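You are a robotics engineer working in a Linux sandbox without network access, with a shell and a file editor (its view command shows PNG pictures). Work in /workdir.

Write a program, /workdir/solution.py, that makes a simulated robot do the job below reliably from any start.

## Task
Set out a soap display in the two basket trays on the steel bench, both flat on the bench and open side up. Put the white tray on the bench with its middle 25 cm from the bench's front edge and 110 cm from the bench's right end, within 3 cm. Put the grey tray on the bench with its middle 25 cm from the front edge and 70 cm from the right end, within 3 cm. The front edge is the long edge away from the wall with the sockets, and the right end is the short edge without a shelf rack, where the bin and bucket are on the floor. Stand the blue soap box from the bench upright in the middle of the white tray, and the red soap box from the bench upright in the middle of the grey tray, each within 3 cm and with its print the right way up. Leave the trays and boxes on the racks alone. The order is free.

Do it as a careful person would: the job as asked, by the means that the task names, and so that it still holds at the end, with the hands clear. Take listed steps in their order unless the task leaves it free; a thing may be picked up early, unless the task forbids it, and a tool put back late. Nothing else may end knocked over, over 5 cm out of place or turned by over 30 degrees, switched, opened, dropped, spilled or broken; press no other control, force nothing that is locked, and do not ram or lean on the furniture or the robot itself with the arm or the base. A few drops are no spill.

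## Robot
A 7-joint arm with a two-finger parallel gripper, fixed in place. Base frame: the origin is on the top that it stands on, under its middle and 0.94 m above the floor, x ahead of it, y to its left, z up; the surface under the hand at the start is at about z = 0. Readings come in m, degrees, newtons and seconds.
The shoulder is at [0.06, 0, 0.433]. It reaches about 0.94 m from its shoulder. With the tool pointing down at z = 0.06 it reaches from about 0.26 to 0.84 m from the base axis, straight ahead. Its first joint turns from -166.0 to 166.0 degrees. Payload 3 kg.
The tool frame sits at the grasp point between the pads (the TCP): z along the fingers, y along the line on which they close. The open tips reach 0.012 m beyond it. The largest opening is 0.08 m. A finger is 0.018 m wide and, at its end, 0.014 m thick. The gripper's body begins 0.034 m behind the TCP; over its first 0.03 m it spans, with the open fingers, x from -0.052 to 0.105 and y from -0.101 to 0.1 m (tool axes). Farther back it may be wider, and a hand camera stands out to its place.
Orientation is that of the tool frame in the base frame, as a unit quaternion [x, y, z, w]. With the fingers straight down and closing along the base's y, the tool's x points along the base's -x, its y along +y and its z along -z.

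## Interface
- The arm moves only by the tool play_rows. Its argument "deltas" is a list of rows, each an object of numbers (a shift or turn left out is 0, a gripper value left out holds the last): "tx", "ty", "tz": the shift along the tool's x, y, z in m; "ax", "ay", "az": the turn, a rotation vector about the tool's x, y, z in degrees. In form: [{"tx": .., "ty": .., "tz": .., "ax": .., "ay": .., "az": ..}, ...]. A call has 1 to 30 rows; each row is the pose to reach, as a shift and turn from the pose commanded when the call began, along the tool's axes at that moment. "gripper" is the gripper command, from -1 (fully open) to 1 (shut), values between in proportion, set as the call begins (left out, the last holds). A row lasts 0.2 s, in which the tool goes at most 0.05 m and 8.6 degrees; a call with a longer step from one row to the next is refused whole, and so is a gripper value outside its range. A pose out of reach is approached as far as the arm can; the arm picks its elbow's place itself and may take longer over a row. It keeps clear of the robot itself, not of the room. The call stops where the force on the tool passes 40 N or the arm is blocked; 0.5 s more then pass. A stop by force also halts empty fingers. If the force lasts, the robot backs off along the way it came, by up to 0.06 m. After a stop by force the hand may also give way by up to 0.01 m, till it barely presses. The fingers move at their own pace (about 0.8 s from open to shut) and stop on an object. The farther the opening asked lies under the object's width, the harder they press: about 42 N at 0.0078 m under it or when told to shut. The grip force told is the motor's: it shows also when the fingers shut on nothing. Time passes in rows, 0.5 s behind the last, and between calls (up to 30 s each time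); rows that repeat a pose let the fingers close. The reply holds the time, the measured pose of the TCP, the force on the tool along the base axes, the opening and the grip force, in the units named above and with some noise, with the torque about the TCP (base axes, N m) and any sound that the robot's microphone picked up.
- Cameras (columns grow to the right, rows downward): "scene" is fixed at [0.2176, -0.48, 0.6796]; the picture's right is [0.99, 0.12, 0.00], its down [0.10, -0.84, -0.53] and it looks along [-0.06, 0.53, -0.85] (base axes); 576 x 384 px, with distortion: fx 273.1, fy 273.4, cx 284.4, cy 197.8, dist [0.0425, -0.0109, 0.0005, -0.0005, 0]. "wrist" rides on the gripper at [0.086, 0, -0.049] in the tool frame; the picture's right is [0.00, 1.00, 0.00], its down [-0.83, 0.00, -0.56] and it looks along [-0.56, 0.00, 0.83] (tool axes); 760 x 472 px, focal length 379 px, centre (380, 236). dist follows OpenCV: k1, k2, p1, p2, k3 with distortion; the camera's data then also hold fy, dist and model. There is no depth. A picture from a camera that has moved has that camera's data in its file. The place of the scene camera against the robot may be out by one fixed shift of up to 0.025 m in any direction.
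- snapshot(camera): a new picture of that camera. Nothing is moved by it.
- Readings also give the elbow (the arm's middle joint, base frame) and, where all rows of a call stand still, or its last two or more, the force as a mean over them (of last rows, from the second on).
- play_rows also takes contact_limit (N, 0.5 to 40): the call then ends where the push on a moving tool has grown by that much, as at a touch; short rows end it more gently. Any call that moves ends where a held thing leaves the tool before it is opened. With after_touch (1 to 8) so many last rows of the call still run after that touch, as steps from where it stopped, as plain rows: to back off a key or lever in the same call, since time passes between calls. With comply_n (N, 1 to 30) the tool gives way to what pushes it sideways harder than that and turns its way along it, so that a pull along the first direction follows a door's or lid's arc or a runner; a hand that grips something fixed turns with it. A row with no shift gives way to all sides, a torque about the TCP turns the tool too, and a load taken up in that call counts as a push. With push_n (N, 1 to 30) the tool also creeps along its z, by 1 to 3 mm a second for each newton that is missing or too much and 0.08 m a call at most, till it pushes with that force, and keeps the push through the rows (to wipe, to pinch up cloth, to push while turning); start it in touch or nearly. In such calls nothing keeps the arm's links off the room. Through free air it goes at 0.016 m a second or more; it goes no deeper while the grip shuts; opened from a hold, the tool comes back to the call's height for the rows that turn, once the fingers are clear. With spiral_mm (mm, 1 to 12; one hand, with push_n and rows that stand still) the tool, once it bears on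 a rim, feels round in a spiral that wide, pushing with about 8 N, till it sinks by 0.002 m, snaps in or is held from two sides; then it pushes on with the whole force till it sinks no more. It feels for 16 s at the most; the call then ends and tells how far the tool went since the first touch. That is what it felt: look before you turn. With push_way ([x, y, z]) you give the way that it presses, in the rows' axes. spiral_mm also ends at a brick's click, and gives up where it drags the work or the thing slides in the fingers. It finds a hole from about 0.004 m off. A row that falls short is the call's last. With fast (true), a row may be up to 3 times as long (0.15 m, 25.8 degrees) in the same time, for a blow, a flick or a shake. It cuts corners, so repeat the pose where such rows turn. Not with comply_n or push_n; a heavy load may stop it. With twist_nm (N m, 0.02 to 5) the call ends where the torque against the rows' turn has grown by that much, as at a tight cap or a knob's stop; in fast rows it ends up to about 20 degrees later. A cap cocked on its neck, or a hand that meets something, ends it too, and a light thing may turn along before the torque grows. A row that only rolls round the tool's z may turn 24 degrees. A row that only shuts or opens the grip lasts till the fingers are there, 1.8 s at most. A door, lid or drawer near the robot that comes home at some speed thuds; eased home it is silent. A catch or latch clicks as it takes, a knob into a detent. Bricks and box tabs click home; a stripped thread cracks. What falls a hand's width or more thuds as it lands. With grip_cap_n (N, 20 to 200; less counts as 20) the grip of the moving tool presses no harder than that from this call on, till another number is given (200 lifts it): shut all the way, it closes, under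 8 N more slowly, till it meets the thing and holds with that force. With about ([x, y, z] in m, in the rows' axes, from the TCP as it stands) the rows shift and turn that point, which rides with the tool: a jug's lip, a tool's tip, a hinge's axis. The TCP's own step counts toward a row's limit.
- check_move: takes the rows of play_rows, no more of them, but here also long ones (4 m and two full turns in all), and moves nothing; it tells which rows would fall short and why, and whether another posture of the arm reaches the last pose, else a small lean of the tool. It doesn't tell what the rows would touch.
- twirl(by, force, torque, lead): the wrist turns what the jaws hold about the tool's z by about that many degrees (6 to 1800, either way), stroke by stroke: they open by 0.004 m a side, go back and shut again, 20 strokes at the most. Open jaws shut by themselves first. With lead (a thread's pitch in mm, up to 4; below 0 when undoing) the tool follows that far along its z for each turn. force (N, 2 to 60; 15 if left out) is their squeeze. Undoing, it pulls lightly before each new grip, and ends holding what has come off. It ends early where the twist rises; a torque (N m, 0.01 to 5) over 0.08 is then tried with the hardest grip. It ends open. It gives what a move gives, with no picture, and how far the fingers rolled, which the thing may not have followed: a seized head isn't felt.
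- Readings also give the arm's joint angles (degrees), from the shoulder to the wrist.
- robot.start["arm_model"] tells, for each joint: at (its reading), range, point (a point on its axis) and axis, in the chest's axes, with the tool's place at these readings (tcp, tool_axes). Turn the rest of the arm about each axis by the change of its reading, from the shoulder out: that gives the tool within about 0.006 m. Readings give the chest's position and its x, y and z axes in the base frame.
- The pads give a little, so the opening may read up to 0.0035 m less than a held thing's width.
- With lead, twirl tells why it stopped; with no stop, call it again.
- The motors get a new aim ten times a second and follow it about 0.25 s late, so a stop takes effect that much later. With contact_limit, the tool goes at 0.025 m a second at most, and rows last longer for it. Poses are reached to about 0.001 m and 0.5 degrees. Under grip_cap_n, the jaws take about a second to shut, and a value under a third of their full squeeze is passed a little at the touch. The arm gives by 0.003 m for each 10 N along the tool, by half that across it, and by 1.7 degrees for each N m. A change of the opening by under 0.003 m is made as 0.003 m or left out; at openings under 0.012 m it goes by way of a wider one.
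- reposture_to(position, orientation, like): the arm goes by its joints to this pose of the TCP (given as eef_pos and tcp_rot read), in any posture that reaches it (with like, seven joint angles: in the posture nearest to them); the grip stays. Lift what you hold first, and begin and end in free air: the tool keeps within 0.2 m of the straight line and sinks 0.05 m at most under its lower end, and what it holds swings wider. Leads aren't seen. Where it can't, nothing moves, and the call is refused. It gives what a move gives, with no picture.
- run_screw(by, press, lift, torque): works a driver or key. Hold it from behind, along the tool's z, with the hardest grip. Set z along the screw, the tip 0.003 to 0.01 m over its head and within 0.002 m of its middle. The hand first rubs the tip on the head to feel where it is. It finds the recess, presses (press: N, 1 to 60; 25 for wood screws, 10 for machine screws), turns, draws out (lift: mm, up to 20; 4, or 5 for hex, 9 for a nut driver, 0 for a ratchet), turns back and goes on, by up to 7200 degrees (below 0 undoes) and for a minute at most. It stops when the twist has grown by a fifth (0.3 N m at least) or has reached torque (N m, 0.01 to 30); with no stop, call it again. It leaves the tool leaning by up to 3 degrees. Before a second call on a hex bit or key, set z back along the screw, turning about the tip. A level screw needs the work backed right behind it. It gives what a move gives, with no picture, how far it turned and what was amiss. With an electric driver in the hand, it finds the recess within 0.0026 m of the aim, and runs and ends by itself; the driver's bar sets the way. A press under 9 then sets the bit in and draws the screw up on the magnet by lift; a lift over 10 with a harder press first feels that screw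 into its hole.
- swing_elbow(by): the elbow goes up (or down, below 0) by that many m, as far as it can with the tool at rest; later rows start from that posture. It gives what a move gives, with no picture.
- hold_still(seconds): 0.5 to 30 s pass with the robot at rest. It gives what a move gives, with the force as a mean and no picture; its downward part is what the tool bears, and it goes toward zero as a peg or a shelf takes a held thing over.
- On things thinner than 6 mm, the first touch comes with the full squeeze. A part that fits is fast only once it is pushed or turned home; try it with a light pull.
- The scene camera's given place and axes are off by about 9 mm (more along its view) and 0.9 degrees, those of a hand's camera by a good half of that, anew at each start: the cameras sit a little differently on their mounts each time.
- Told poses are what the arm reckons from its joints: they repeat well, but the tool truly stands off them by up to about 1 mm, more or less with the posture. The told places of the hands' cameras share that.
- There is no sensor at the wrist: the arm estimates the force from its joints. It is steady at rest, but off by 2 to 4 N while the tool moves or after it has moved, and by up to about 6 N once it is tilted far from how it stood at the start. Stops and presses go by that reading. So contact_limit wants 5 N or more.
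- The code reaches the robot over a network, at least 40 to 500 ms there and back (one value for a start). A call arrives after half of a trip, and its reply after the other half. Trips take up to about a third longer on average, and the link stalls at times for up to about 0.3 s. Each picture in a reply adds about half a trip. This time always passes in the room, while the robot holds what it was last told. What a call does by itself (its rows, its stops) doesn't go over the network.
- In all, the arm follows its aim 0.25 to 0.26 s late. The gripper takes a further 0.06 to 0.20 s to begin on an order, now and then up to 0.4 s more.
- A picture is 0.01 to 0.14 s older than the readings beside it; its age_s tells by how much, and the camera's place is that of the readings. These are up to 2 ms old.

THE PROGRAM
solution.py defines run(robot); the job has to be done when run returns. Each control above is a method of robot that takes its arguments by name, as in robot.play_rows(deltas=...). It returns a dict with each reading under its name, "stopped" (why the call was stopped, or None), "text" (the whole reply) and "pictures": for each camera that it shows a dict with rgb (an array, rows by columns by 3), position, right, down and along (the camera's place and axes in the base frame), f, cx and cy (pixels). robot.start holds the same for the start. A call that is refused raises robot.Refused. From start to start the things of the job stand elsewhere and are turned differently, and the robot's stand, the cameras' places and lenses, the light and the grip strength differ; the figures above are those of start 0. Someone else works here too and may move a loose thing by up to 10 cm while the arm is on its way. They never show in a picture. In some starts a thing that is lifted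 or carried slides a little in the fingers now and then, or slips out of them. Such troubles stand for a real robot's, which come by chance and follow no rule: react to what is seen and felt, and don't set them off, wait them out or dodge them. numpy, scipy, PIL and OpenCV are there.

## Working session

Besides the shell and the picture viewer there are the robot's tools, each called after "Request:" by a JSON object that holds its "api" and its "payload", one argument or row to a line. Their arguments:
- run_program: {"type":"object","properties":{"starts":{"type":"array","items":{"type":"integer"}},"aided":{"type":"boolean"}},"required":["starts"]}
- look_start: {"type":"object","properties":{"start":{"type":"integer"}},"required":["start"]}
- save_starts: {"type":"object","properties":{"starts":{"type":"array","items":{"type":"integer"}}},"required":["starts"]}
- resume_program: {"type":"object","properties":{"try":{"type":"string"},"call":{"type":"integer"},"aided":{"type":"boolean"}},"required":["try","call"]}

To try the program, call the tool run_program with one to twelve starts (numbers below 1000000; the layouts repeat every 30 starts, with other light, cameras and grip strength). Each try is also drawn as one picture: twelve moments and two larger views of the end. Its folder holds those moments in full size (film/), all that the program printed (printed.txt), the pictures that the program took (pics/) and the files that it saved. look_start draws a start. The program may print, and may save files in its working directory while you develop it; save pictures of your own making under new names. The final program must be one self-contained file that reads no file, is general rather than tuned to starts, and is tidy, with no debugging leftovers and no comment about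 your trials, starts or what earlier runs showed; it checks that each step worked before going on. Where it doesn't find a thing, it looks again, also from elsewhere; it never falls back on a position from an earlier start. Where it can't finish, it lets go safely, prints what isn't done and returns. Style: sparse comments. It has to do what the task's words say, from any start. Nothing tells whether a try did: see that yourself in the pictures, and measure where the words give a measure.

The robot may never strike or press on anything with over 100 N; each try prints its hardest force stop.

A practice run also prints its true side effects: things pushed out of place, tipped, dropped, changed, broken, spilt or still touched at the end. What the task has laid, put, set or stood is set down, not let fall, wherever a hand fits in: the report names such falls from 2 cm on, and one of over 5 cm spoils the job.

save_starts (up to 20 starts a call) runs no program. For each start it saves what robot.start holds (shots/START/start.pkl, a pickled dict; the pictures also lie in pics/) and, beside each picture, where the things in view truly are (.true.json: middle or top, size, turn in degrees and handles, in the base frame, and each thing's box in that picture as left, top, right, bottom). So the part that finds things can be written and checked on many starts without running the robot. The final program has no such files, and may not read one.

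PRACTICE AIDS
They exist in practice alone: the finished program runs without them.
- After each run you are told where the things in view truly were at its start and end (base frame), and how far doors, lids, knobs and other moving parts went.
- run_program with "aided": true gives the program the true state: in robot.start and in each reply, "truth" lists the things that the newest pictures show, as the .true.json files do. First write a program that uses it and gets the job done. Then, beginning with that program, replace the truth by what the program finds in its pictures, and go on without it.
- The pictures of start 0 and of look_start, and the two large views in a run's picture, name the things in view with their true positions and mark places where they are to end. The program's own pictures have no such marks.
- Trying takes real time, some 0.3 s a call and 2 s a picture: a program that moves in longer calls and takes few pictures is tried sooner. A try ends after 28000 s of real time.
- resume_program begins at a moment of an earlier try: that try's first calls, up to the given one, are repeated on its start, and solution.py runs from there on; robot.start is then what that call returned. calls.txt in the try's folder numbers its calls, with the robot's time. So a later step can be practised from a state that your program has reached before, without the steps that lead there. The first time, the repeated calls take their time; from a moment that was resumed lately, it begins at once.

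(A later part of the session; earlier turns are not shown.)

```bash
cd /workdir && cat parts/f_job.py parts/z_debug.py dev/build.sh dev/o.sh dev/lib.py dev/t8.py dev/collect.py
```

```text
# ---------------------------------------------------------------- the job

class Job:
    def __init__(self, robot):
        self.arm = Arm(robot)
        self.bench = None
        self.scene = None
        self.set_down = set()

    def view_of(self, target, bearing, back, z):
        """A picture of the target from `back` metres off, looking `bearing` degrees to the left of straight out."""
        way = turn("z", azimuth(target) + bearing)[:, 0]
        angle = azimuth(target - back * way)
        radius = np.clip(flat_distance(target - back * way, SHOULDER), 0.35, 0.62)
        toward = target - around_shoulder(angle, radius, 0) + 0.09 * way
        roll = np.clip(wrap(heading(toward + 0.1 * way) - angle), -100, 100)
        ahead = toward @ turn("z", angle + roll)[:, 0]
        return self.arm.look_from(angle, radius, z, roll, np.clip(heading([z + 0.05, ahead]) - 27, -28, 25))

    def views_round(self, target):
        return [self.view_of(target, bearing, 0.16, 0.32) for bearing in (-90, 0, 90)]

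    def recalibrate(self, views, things=()):
        known = self.arm.camera_offset
        self.arm.camera_offset = calibrate(views, things, np.zeros(6) if known is None else known)
        for view in views:
            view.mask_fingers(10)

    def survey_front(self):
        sweeps = (((40, 0.36, 0.58, 0, -14), (20, 0.42, 0.50, 55, -18), (0, 0.45, 0.60, 0, -10),
                   (-20, 0.42, 0.50, -55, -18), (-40, 0.36, 0.58, 0, -14)),
                  ((-45, 0.45, 0.55, -25, -5), (-10, 0.55, 0.50, 40, -10), (10, 0.55, 0.50, -40, -10),
                   (45, 0.45, 0.55, 25, -5)))
        views = []
        for sweep in sweeps:
            order = 1 if azimuth(self.arm.pose[0]) * sweep[0][0] > 0 else -1
            views += [self.arm.look_from(*pose) for pose in sweep[::order]]
            self.recalibrate(views)
            if front := find_front(views):
                return front, views
        raise Trouble("the bench's front edge was not found")

    def survey_end(self, front, views):
        """Looks for the right end close by and far off; first where the front edge suggests that it is."""
        right = front.yaw
        near = ((right + 108, 0.40, 0.55, -70, -12), (right + 98, 0.36, 0.50, -15, -25), (right + 115, 0.42, 0.60, -95, -5))
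        far = ((right + 15, 0.62, 0.55, 0, 15), (right + 4, 0.60, 0.48, 15, 20), (right + 22, 0.58, 0.62, -20, 10))
        groups = [[(wrap(angle), *rest) for angle, *rest in group if abs(wrap(angle)) < 125] for group in (near, far)]
        ahead = front.span[1] - front.local(SHOULDER)[0] > 0.5
        for group in groups[::-1] if ahead else groups:
            for count, pose in enumerate(group, 1):
                views.append(self.arm.look_from(*pose))
                if count >= 2 and (bench := find_right_end(front, views)):
                    return bench
        raise Trouble("the bench's right end was not found")

    def survey(self):
        front, views = self.survey_front()
        self.bench = self.survey_end(front, views)
        middle = self.work_area()
        views += [self.view_of(middle.p, bearing, 0.05, 0.52) for bearing in (80, -80)]
        views += self.overviews(0)
        self.recalibrate(views)
        self.bench = fit(self.bench, views)
        self.look_round(views[-4:])
        self.recalibrate(views, [self.bench, *self.scene.trays.values(), *self.scene.boxes.values()])
        front = fit(Edge(self.bench.p, self.bench.R, span=self.bench.span), views)
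        self.bench = find_right_end(front, views) or fit(self.bench, views)
        self.look_round(views[-4:])

    def work_area(self):
        return Body(np.mean([self.bench.goal(c).p for c in PLACES], axis=0) + self.bench.R @ [0, 0.05, 0], self.bench.R)

    def overviews(self, variant):
        """One picture over each tray's place; each variant looks from elsewhere, so that glare falls elsewhere."""
        bearing, back, z = ((0, 0.14, 0.52), (-60, 0.14, 0.56), (45, 0.22, 0.46))[variant]
        places = [self.bench.goal(c).p + self.bench.R @ [0, 0.03, 0] for c in PLACES]
        places.sort(key=lambda p: flat_distance(p, self.arm.pose[0]))
        return [self.view_of(p, bearing, back, z) for p in places]

    def look_round(self, views=None):
        """Finds both trays and both boxes afresh, looking again from elsewhere if one is missing."""
        area = self.work_area()
        views = views or self.overviews(0)
        for variant in (1, 2, None):
            boxes = {c: find_box(views, c, area, (0.55, 0.32)) for c in BOX_OF.values()}
            boxes = {c: b for c, b in boxes.items() if b and b.quality > 0.55}
            trays = find_trays(views, area, (0.45, 0.25), boxes.values())[:2]
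            if len(trays) == 2 and len(boxes) == 2:
                trays.sort(key=lambda t: -tray_brightness(t, views))
                self.scene = Scene(self.bench, dict(zip(("white", "grey"), trays)), boxes)
                return
            if variant:
                views = views[-2:] + self.overviews(variant)
        self.scene = None
        missing = [f"the {c} box" for c in BOX_OF.values() if c not in boxes] + ["a tray"] * (len(trays) < 2)
        raise Trouble("could not find " + " and ".join(missing))

    def box_done(self, colour, slack=0.014):
        box = self.scene.boxes[BOX_OF[colour]]
        return colour in self.set_down and flat_distance(box.p, self.scene.trays[colour].p) < slack

    def tray_done(self, scene, colour, slack=0.01):
        tray, goal = scene.trays[colour], aim(self.bench, colour)
        return flat_distance(tray.p, goal.p) < slack and abs(wrap(tray.yaw - goal.yaw, 180)) < 400 * slack

    def next_step(self):
        waiting = [c for c in PLACES if not self.box_done(c)]
        waiting.sort(key=lambda c: flat_distance(self.scene.trays[c].p, SHOULDER))
        for colour in waiting:
            if step := with_preparation(self.scene, lambda s: plan_load(s, colour), 1.0):
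                return step
        return with_preparation(self.scene, lambda s: plan_finish(s, [c for c in PLACES if not self.tray_done(s, c)]), np.inf)

    def close_in(self, step):
        """Hovers over the grip and re-aims until the thing is seen right there. None if it has gone elsewhere."""
        things, name = (self.scene.trays, step.colour) if step.kind == "slide" else (self.scene.boxes, BOX_OF[step.colour])
        for _ in range(4):
            p, R = step.grip
            hover = at_height(p, max(things[name].p[2] + 0.068, 0.106))
            near = np.linalg.norm(self.arm.pose[0] - hover) < 0.03 and angle_between(self.arm.pose[1], R) < 15
            if not (self.arm.line if near else self.arm.travel)(hover, R, gripper=gripper_value(step.opening)):
                return None
            if step.kind == "slide":
                seen = fit(things[name], [self.arm.look()], self.scene.boxes.values(), in_view=0.06)
            else:
                seen = fit(things[name], [self.arm.look()])
            shift = np.linalg.norm(seen.world(things[name].local(p)) - p)
            if seen.quality < 0.55 or shift > 0.01:
                return None
            turned = abs(wrap(seen.yaw - things[name].yaw))
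            things[name] = seen
            step = plan_slide(self.scene, name, step.target) if step.kind == "slide" else plan_load(self.scene, step.colour)
            if step is None or (shift < 0.004 and turned < 3 and np.linalg.norm(step.grip[0] - p) < 0.005
                                and angle_between(step.grip[1], R) < 4):
                return step
        return None

    def take(self, step, top):
        """Feels its way down past `top` to the grip and shuts the fingers. False if they met something."""
        p, R = step.grip
        stages = [self.arm.pose] + [(at_height(p, z), R) for z in (top + 0.018, top + 0.008, p[2])]
        path = [pose for a, b, pace in zip(stages, stages[1:], (0.005, 0.002, 0.005)) for pose in straight(a, b, pace)]
        self.arm.follow(path, contact_limit=8)
        if self.arm.pose[0][2] > p[2] + 0.006:
            return False
        self.arm.grip(0.0)
        return True

    def let_go(self, opening):
        self.arm.grip(opening)
        p = self.arm.pose[0]
        self.arm.line(at_height(p, max(p[2] + 0.03, 0.125)), step=0.015)

    def has_box(self):
        return abs(self.arm.gap - 2 * BOX_HALF[1]) < 0.006

    def load(self, step):
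        box = self.scene.boxes[BOX_OF[step.colour]]
        self.set_down.discard(step.colour)
        if self.take(step, box.top) and self.has_box() and self.carry(step, box) and self.lower(step):
            self.set_down.add(step.colour)
        self.let_go(step.opening)

    def carry(self, step, box):
        """Lifts the box, keeping it well over the bench, and brings it over its place."""
        p, R = self.arm.pose
        others = [b for b in self.scene.boxes.values() if b is not box]
        edges = box.world(EDGE_POINTS) + 0.012 * UP
        inward = 0.0
        while (self.bench.local(box.p)[1] + inward < 0.1
               and clearance(edges + self.bench.R[:, 1] * (inward + 0.005), self.scene.trays.values(), others) > 0.01):
            inward += 0.005
        lifted = p + 0.012 * UP
        inside = lifted + self.bench.R[:, 1] * inward
        hang = p[2] - (2 * box.p[2] - box.top)
        z = hang + (0.025 if self.scene.holds(step.colour, box) and not any(self.scene.holds(step.colour, b) for b in others)
                    else HANDLE_Z + 0.02)
        stops = [(p, R), (lifted, R), (inside, R), (at_height(inside, z), R), (at_height(step.release[0], z), step.release[1])]
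        return self.arm.follow(through(stops, 0.02)) and self.has_box() and flat_distance(self.arm.pose[0], step.release[0]) < 0.015

    def lower(self, step):
        p, R = step.release
        self.arm.look()
        if not (self.arm.line(p + 0.025 * UP, R, 0.015) and self.has_box()):
            return False
        self.arm.line(p - 0.012 * UP, R, 0.003, contact_limit=6)
        return self.has_box()

    def slide(self, step):
        tray = self.scene.trays[step.colour]
        if self.take(step, step.grip[0][2] + 0.011) and 0.001 < self.arm.gap < 0.016:
            p, R = self.arm.pose
            held = tray.local(at_height(step.grip[0], p[2])), tray.R.T @ R
            n = 2 + int(max(flat_distance(tray.p, step.target.p) / 0.008, abs(wrap(step.target.yaw - tray.yaw)) / 1.5))
            path = [between(tray, step.target, t) for t in np.arange(1, n + 1) / n]
            self.arm.follow([(t.world(held[0]), t.R @ held[1]) for t in path], contact_limit=20)
        self.let_go(step.opening)

    def work(self):
        self.survey()
        for _ in range(24):
            if all(self.box_done(c) and self.tray_done(self.scene, c) for c in PLACES):
                return
            step = self.next_step()
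            if step is None:
                raise Trouble("no safe move is left")
            if step := self.close_in(step):
                {"load": self.load, "slide": self.slide}[step.kind](step)
            self.look_round()

    def report(self):
        if self.scene is None:
            return ["the display could not be checked"]
        return ([f"the {c} tray is not in its place" for c in PLACES if not self.tray_done(self.scene, c, 0.026)]
                + [f"the {BOX_OF[c]} box has not been stood in the middle of the {c} tray"
                   for c in PLACES if not self.box_done(c, 0.026)])


def run(robot):
    job = Job(robot)
    try:
        job.work()
    except (Trouble, robot.Refused) as reason:
        print("Stopped:", reason)
    left = job.report()
    print("Not done: " + "; ".join(left) if left else "Done: both trays are in place, each with its box upright in the middle.")


# ---- development logging
import pickle, time, traceback
_run = run


class Spy:
    def __init__(self, robot):
        self.robot, self.start, self.Refused = robot, robot.start, robot.Refused
        self.log, self.out, self.last, self.seen = [], open("out.txt", "w"), robot.start, {}
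        self.calls = 0

    def pr(self, *a):
        print(*a, file=self.out, flush=True)

    def changes(self, r):
        ch = []
        for t in r.get("truth") or []:
            if t["name"] in ("soap box", "basket tray"):
                k = (t["name"][:4], tuple(t["centre"]), t["yaw"], t["tilt"])
                if k not in self.seen:
                    ch.append(k)
                    self.seen[k] = 1
        return ch or ""

    def play_rows(self, **k):
        r = self.last = self.robot.play_rows(**k)
        self.calls += 1
        ch = self.changes(r)
        if len(k["deltas"]) > 1 or ch:
            self.pr(f"  #{self.calls}", r["clock"], len(k["deltas"]), {a: b for a, b in k.items() if a != "deltas"} or "",
                    r["eef_pos"], r["ft_force"], r["finger_gap"], "j3", round(r["joint angles"][2]), r.get("heard") or "", (r["stopped"] or "")[:70], ch)
        return r

    def reposture_to(self, **k):
        try:
            r = self.last = self.robot.reposture_to(**k)
        except self.Refused as e:
            self.pr("  REFUSED", str(e)[:200], np.round(k["position"], 3), np.round(k["like"]))
            raise
        self.calls += 1
        self.pr(f"  #{self.calls} hop", r["clock"], r["eef_pos"], np.round(r["joint angles"]).astype(int).tolist(), r["stopped"] or "", self.changes(r))
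        return r

    def snapshot(self, **k):
        r = self.robot.snapshot(**k)
        self.calls += 1
        tag = "/".join(f.name for f in traceback.extract_stack()[-6:-1] if f.name not in ("wrapped", "look", "run", "work"))
        self.log.append(dict(tag=tag, pic=r["pictures"][k["camera"]], truth=r.get("truth"), call=self.calls,
                             offset=self.job.arm.camera_offset,
                             reading={a: b for a, b in self.last.items() if a not in ("truth", "pictures", "text")}))
        self.pr(f"  #{self.calls} pic {len(self.log) - 1}", self.changes(r))
        return r


def run(robot):
    spy = Spy(robot)

    def brief(o):
        if isinstance(o, Step):
            return f"{o.kind}:{o.colour} cost {o.cost:.1f} grip {np.round(o.grip[0], 3)} tilt {np.degrees(np.arccos(min(1, -o.grip[1][2, 2]))):.0f} to {np.round(o.target.p, 3)}"
        if isinstance(o, Body):
            return f"{np.round(o.p, 3)} {o.yaw:.1f} up{np.round(o.R[:, 2], 1) if o.R[2, 2] < 0.99 else ''} q{o.quality:.2f}"
        return str(o)[:100] if isinstance(o, (bool, np.bool_, type(None), str)) else ""

    def trace(name):
        f = getattr(Job, name)

        def wrapped(self, *a, **k):
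            spy.job = self
            t = time.process_time()
            r = f(self, *a, **k)
            spy.pr(name, brief(r), f"cpu {time.process_time() - t:.1f}")
            if name == "look_round":
                spy.pr("   scene", "; ".join(f"{c} {brief(b)}" for c, b in {**self.scene.trays, **self.scene.boxes}.items()))
            if name == "survey":
                spy.pr("   bench", brief(self.bench), [np.round(self.bench.goal(c).p, 4) for c in PLACES], np.round(self.arm.camera_offset, 4))
            return r
        setattr(Job, name, wrapped)

    for name in ("work", "survey", "look_round", "next_step", "close_in", "take", "carry", "lower"):
        trace(name)
    try:
        _run(spy)
    finally:
        for r in spy.log:
            r["pic"] = {**r["pic"], "rgb": cv2.imencode(".png", r["pic"]["rgb"])[1]}
        pickle.dump(spy.log, open("log.pkl", "wb"))
#!/bin/bash
cd /workdir
if [ "$1" = final ]; then cat parts/[a-y]_*.py > solution.py; else cat parts/*.py > solution.py; fi
python3 -c "import ast;ast.parse(open('solution.py').read())"; wc -l solution.py
#!/bin/bash
# brief trace of a run
grep -v "^look_round\| pic [0-9]* $\| hop .*\]  $\|{'gripper': -1} .*[0-9]   $" runs/$1/out.txt | sed 's/stopped in row [0-9]*: the force on the tool changed by as much as was ask/TOUCH/; s/ cpu [0-9.]*//; s/  */ /g; s/ up q/ q/g' | cut -c1-${2:-190}
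import pickle,glob,sys,time,os
src=''.join(open(f).read() for f in sorted(glob.glob('/workdir/parts/[a-y]_*.py')))
exec(compile(src,'/workdir/dev/_all.py','exec')); open('/workdir/dev/_all.py','w').write(src)
np.set_printoptions(precision=3,suppress=True,linewidth=200)
def mkview(r):
    g=r['reading']
    if r['pic']['rgb'].ndim<3: r['pic']['rgb']=cv2.imdecode(r['pic']['rgb'],cv2.IMREAD_COLOR)
    return View(r['pic'],np.array(g['eef_pos']),Rotation.from_quat(g['tcp_rot']).as_matrix(),g['finger_gap'])
def load(d):
    L=pickle.load(open(d+'/log.pkl','rb')); return L,[mkview(r) for r in L]
def true_things(T,name):
    return [(Tray if name=='basket tray' else Box)(np.array(t['centre'])*([1,1,0] if name=='basket tray' else 1),turn('z',t['yaw'])) for t in T if t['name']==name]
def true_bench(L):
    b=[t for r in L for t in r['truth'] if t['name'].startswith('stocking')][0]
    R=turn('z',b['yaw']); return Bench(np.array(b['top'])+R@[0.85,-0.45,0],R)
def err(t,TT):
    q=min(TT,key=lambda q:flat_distance(q.p,t.p)); return q.local(t.p)[:2]*1000,wrap(t.yaw-q.yaw,180)
def draw(v,things,im=None):
    im=v.rgb[:,:,::-1].copy() if im is None else im
    for t in things:
        if t is None: continue
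        for u in v.project(t.outline(v.p)[0]): cv2.circle(im,tuple(np.round(u).astype(int).tolist()),1,(0,255,0),-1)
    return im
def tile(ims,n=3,w=507):
    ims=[cv2.resize(i,(w,int(w*i.shape[0]/i.shape[1])),interpolation=cv2.INTER_AREA) for i in ims]
    while len(ims)%n: ims.append(ims[0]*0)
    cv2.imwrite('/workdir/view/a.png',np.vstack([np.hstack(ims[i:i+n]) for i in range(0,len(ims),n)]))
exec(open('dev/lib.py').read())
import json
def truth_scene(s):
    T=[t for c in('scene','wrist') for t in json.load(open(f'shots/{s}/pics/000_{c}.true.json'))['things']]
    if s in(13,17): T.append(dict(name='stocking',top={13:[0.677,0.273,0],17:[0.634,0.247,0]}[s],yaw={13:0,17:-135}[s]))
    B=true_bench([dict(truth=T)])
    u=lambda n:sorted({tuple(t.p):t for t in true_things(T,n)}.values(),key=lambda t:B.local(t.p)[0])
    return Scene(B,dict(zip(PLACES,u('basket tray'))),dict(zip(('blue','red'),u('soap box'))))
def simulate(sc):
    J=Job(type('R',(),{'start':{}})); J.scene=sc; J.bench=sc.bench; out=[]
    for _ in range(10):
        if all(J.box_done(c) and J.tray_done(J.scene,c) for c in PLACES): return True,out
        st=J.next_step()
        if st is None: return False,out
        if st.kind=='slide':
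            d=sc.bench.R.T@(st.target.p-J.scene.trays[st.colour].p); g=sc.bench.R.T@(st.grip[0]-J.scene.trays[st.colour].p)
            out.append(f'S{st.colour[0]}({d[0]*100:.0f},{d[1]*100:.0f})@({g[0]*100:.0f},{g[1]*100:.0f})'); J.scene=J.scene.with_tray(st.colour,st.target)
        else:
            out.append(f'{st.kind[0].upper()}{st.colour[0]}{np.degrees(np.arccos(min(1,-st.grip[1][2,2]))):.0f}'+('n' if st.opening<0.08 else '')); J.scene.boxes[BOX_OF[st.colour]]=st.target
            if st.kind=='load': J.set_down.add(st.colour)
    return False,out
if __name__=='__main__':
  for s in range(30):
    t0=time.time(); ok,out=simulate(truth_scene(s)); print(s,ok,' '.join(out),round(time.time()-t0,1))


def _collect(self):
    self.survey()
    rng = np.random.default_rng()
    for colour in sorted(PLACES, key=lambda c: flat_distance(self.scene.trays[c].p, SHOULDER)):
        for attempt in range(3):
            step = with_preparation(self.scene, lambda s: plan_load(s, colour), 4.0)
            if step is None or not (step := self.close_in(step)):
                self.look_round(); continue
            if step.kind == "slide":
                self.slide(step); self.scene = self.scene.with_tray(step.colour, step.target); continue
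            box, tray = self.scene.boxes[BOX_OF[colour]], self.scene.trays[colour]
            self.take(step, box.top)
            p, R = self.arm.pose
            z = p[2] + 0.097
            want = rng.uniform(-0.03, 0.02)
            ts = np.linspace(0, 1, 100)
            t = ts[np.argmin([abs(tray.distance(p + (step.release[0] - p) * t) - want) for t in ts])]
            q = at_height(p + (step.release[0] - p) * t, z)
            self.arm.follow(through([(p, R), (at_height(p, z), R), (q, blend(R, step.release[1], t))], 0.03))
            self.arm.line(q + 0.02 * unit(at_height(step.release[0], z) - q), step=0.02, gripper=-1)
            self.arm.withdraw()
            self.overviews(0)
            truth = [np.array(t["centre"]) for t in self.arm.robot.log[-1]["truth"] + self.arm.robot.log[-2]["truth"] if t["name"] == "soap box"]
            c = min(truth, key=lambda c: flat_distance(c, q))
            self.arm.robot.pr("DROPPED", colour, round(want, 3), c)
            self.views_round(at_height(c, 0))
            self.scene.boxes[BOX_OF[colour]] = replace(box, p=c)
            break
    raise Trouble("collected")


Job.work = _collect
```

```bash
cd /workdir && cat parts/c_bench.py && ls runs | tail -40 && cat dev/t9.py | head -40
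```

```text
# ---------------------------------------------------------------- the bench

def floor_beyond(edge, views):
    """How well the views agree on what lies just beyond the edge, if it is taken to be the floor."""
    grid = plane_grid(edge, np.arange(edge.span[0] - 0.8, edge.span[1] + 0.8, 0.008),
                      np.arange(-1.4, 0.0, 0.008), FLOOR_Z)
    total, squares, count = np.zeros((3,) + grid.shape[:2])
    for view in views:
        crossing = edge.local(view.p + (grid - view.p) * view.p[2] / (view.p[2] - FLOOR_Z))
        seen = view.shows(grid) & (crossing[..., 1] < -0.01) & (crossing[..., 1] > -0.5)
        seen = cv2.erode(seen.astype(np.uint8), np.ones((11, 11)))
        light = sample(view.tone, view.project(grid))[..., 0]
        detail = np.clip(blur(light, 1.2) - blur(light, 2.5), -0.01, 0.01) * seen
        total, squares, count = total + detail, squares + detail ** 2, count + seen
    return float(np.sum(total ** 2 - squares) / (np.sum((count - 1) * squares) + 0.002))


def find_front(views):
    """The longest straight edge at bench height that has the floor, and not the wall, beyond it."""
    cell = 0.007
    grid = plane_grid(Body(np.zeros(3), np.eye(3)), np.arange(-0.6, 1.4, cell), np.arange(-1.3, 1.3, cell), 0.0)
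    field = direction_field(views, grid)
    strength = np.linalg.norm(field, axis=2)
    clear = strength > 0.2
    points, strength = grid[clear], strength[clear]
    normal = np.degrees(np.arctan2(field[clear, 1], field[clear, 0])) / 2
    lines = []
    for angle in np.arange(0, 360, 0.5):
        along = np.abs(wrap(normal - angle, 180)) < 8
        offset = points[along] @ turn("z", angle)[:, 0]
        votes, bins = np.histogram(offset, np.arange(0.0, 1.0, cell), weights=strength[along])
        votes = np.convolve(votes, [0.5, 1, 0.5], "same")
        lines.append((votes.max(), angle, bins[votes.argmax()] + cell / 2))
    edges = []
    for votes, angle, offset in sorted(lines, reverse=True):
        if len(edges) < 4 and all(abs(wrap(angle - e.yaw + 90)) > 15 for _, e in edges):
            edge = Edge(turn("z", angle)[:, 0] * offset, turn("z", angle + 90))
            local = edge.local(points)
            on_it = (np.abs(local[:, 1]) < 1.5 * cell) & (np.abs(wrap(normal - angle, 180)) < 8)
            if on_it.sum() > 50:
                edge = replace(edge, span=tuple(np.percentile(local[on_it, 0], (1, 99))))
                edges.append((votes * np.clip(floor_beyond(edge, views), 0.03, 0.5), edge))
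    if not edges:
        return None
    edge = fit(max(edges, key=lambda e: e[0])[1], views, reaches=(0.015, 0.008, 0.005, 0.003))
    return edge if edge.quality > 0.35 and np.ptp(edge.span) > 0.6 else None


def find_right_end(front, views):
    """The bench's frame, from where its bluish top gives way to wall and floor on the right; None if not in view."""
    cell = 0.005
    xs, ys = np.arange(-1.0, 2.0, cell), np.arange(-0.1, 0.65, cell)
    grid = plane_grid(front, xs, ys, 0.0)
    count = sum(v.shows(grid).astype(np.float32) for v in views)
    tone = sum(sample(v.tone, v.project(grid)) * v.shows(grid)[..., None] for v in views)
    blueness = (tone[..., 2] / 2.0 - tone[..., 1] / 1.5) / np.maximum(count, 1)
    known = (count > 0) & (np.linalg.norm(grid, axis=2) > 0.25)
    known_front = known & (xs > front.span[0]) & (xs < front.span[1])
    inner, outer = known_front & (ys > 0.02)[:, None], known_front & (ys < -0.03)[:, None]
    if not inner.any() or not outer.any():
        return None
    top, floor = np.percentile(blueness[inner], 65), np.median(blueness[outer])
    known &= (ys > 0.02)[:, None]
    share = (blueness - floor) / max(top - floor, 0.03)
    is_top = np.clip((share - 0.55) * 5, -1, 1) * (known & (blueness < top + 0.25))
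    end = np.argmax(np.cumsum(is_top.sum(axis=0)))
    if xs[end] < 0 or -is_top[:, end + 4:end + 24].sum() * cell ** 2 < 0.012:
        return None
    across = (np.maximum(direction_field(views, grid)[..., 0], 0) * known).sum(axis=0)
    end += np.argmax(across[end - 8:end + 9]) - 8
    bench = Bench(front.world([xs[end], 0, 0]), front.R, span=(front.span[0] - xs[end], -0.02))
    above = [v for v in views if bench.local(v.p)[1] > 0.02]
    return fit(bench, above or views) if across[end] * cell > 0.12 else None


004_start0
005_start0
005_start1
005_start10
005_start11
005_start24
005_start7
006_start0
006_start1
007_start10
007_start2
007_start24
007_start3
007_start4
007_start5
007_start6
007_start7
007_start8
007_start9
008_start0
008_start1
008_start2
009_start20
010_start0
010_start1
010_start2
010_start20
010_start4
010_start6
011_start20
011_start24
011_start6
012_start10
012_start12
012_start16
012_start2
012_start3
012_start5
012_start7
012_start8
exec(open('dev/lib.py').read())
def groups(L):
    i=0
    while i<len(L):
        t=L[i]['tag']
        if 'views_round' in t: yield 'R',list(range(i,i+3)); i+=3
        elif 'overviews' in t and L[i]['offset'] is not None: yield 'O',[i,i+1]; i+=2
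        else: i+=1
for d in sys.argv[1:]:
    L,V=load(d); B=true_bench(L); area=Body(B.world([-0.9,0.3,0]),B.R); last=None
    for kind,ks in groups(L):
        vs=[V[k] for k in ks]
        for k in ks: V[k].correct(L[-1]['offset']); V[k].mask_fingers(8)
        T=[t for k in ks for t in L[k]['truth']]
        bx={tuple(t['centre']):t for t in T if t['name']=='soap box'}
        key=(kind,sorted(bx))
        if key==last: continue
        last=key
        trays=list({tuple(t.p):t for t in true_things(T,'basket tray')}.values()); out=[]; t0=time.time()
        for c in ('blue','red'):
            sp=painted_spots(vs,c,area,(0.55,0.32)); b=find_box(vs,c,sp,trays)
            if b is None: out.append(f'{c} none'); continue
            t=min(bx.values(),key=lambda t:flat_distance(t['centre'],b.p))
            pr=[print_on(b,s,vs,trays) for s in(1,-1)]
            out.append(f"{c[0]} n{len(sp)} st{np.argmax(np.abs(b.R[2]))}/{t['tilt']} e{flat_distance(t['centre'],b.p)*1000:.0f} q{b.quality:.2f} p{painted_share(b,vs,c,trays):.2f} "+','.join('-' if x is None else f'{x*100:.1f}' for x in pr))
        print(d[5:],kind,' | '.join(out))
```

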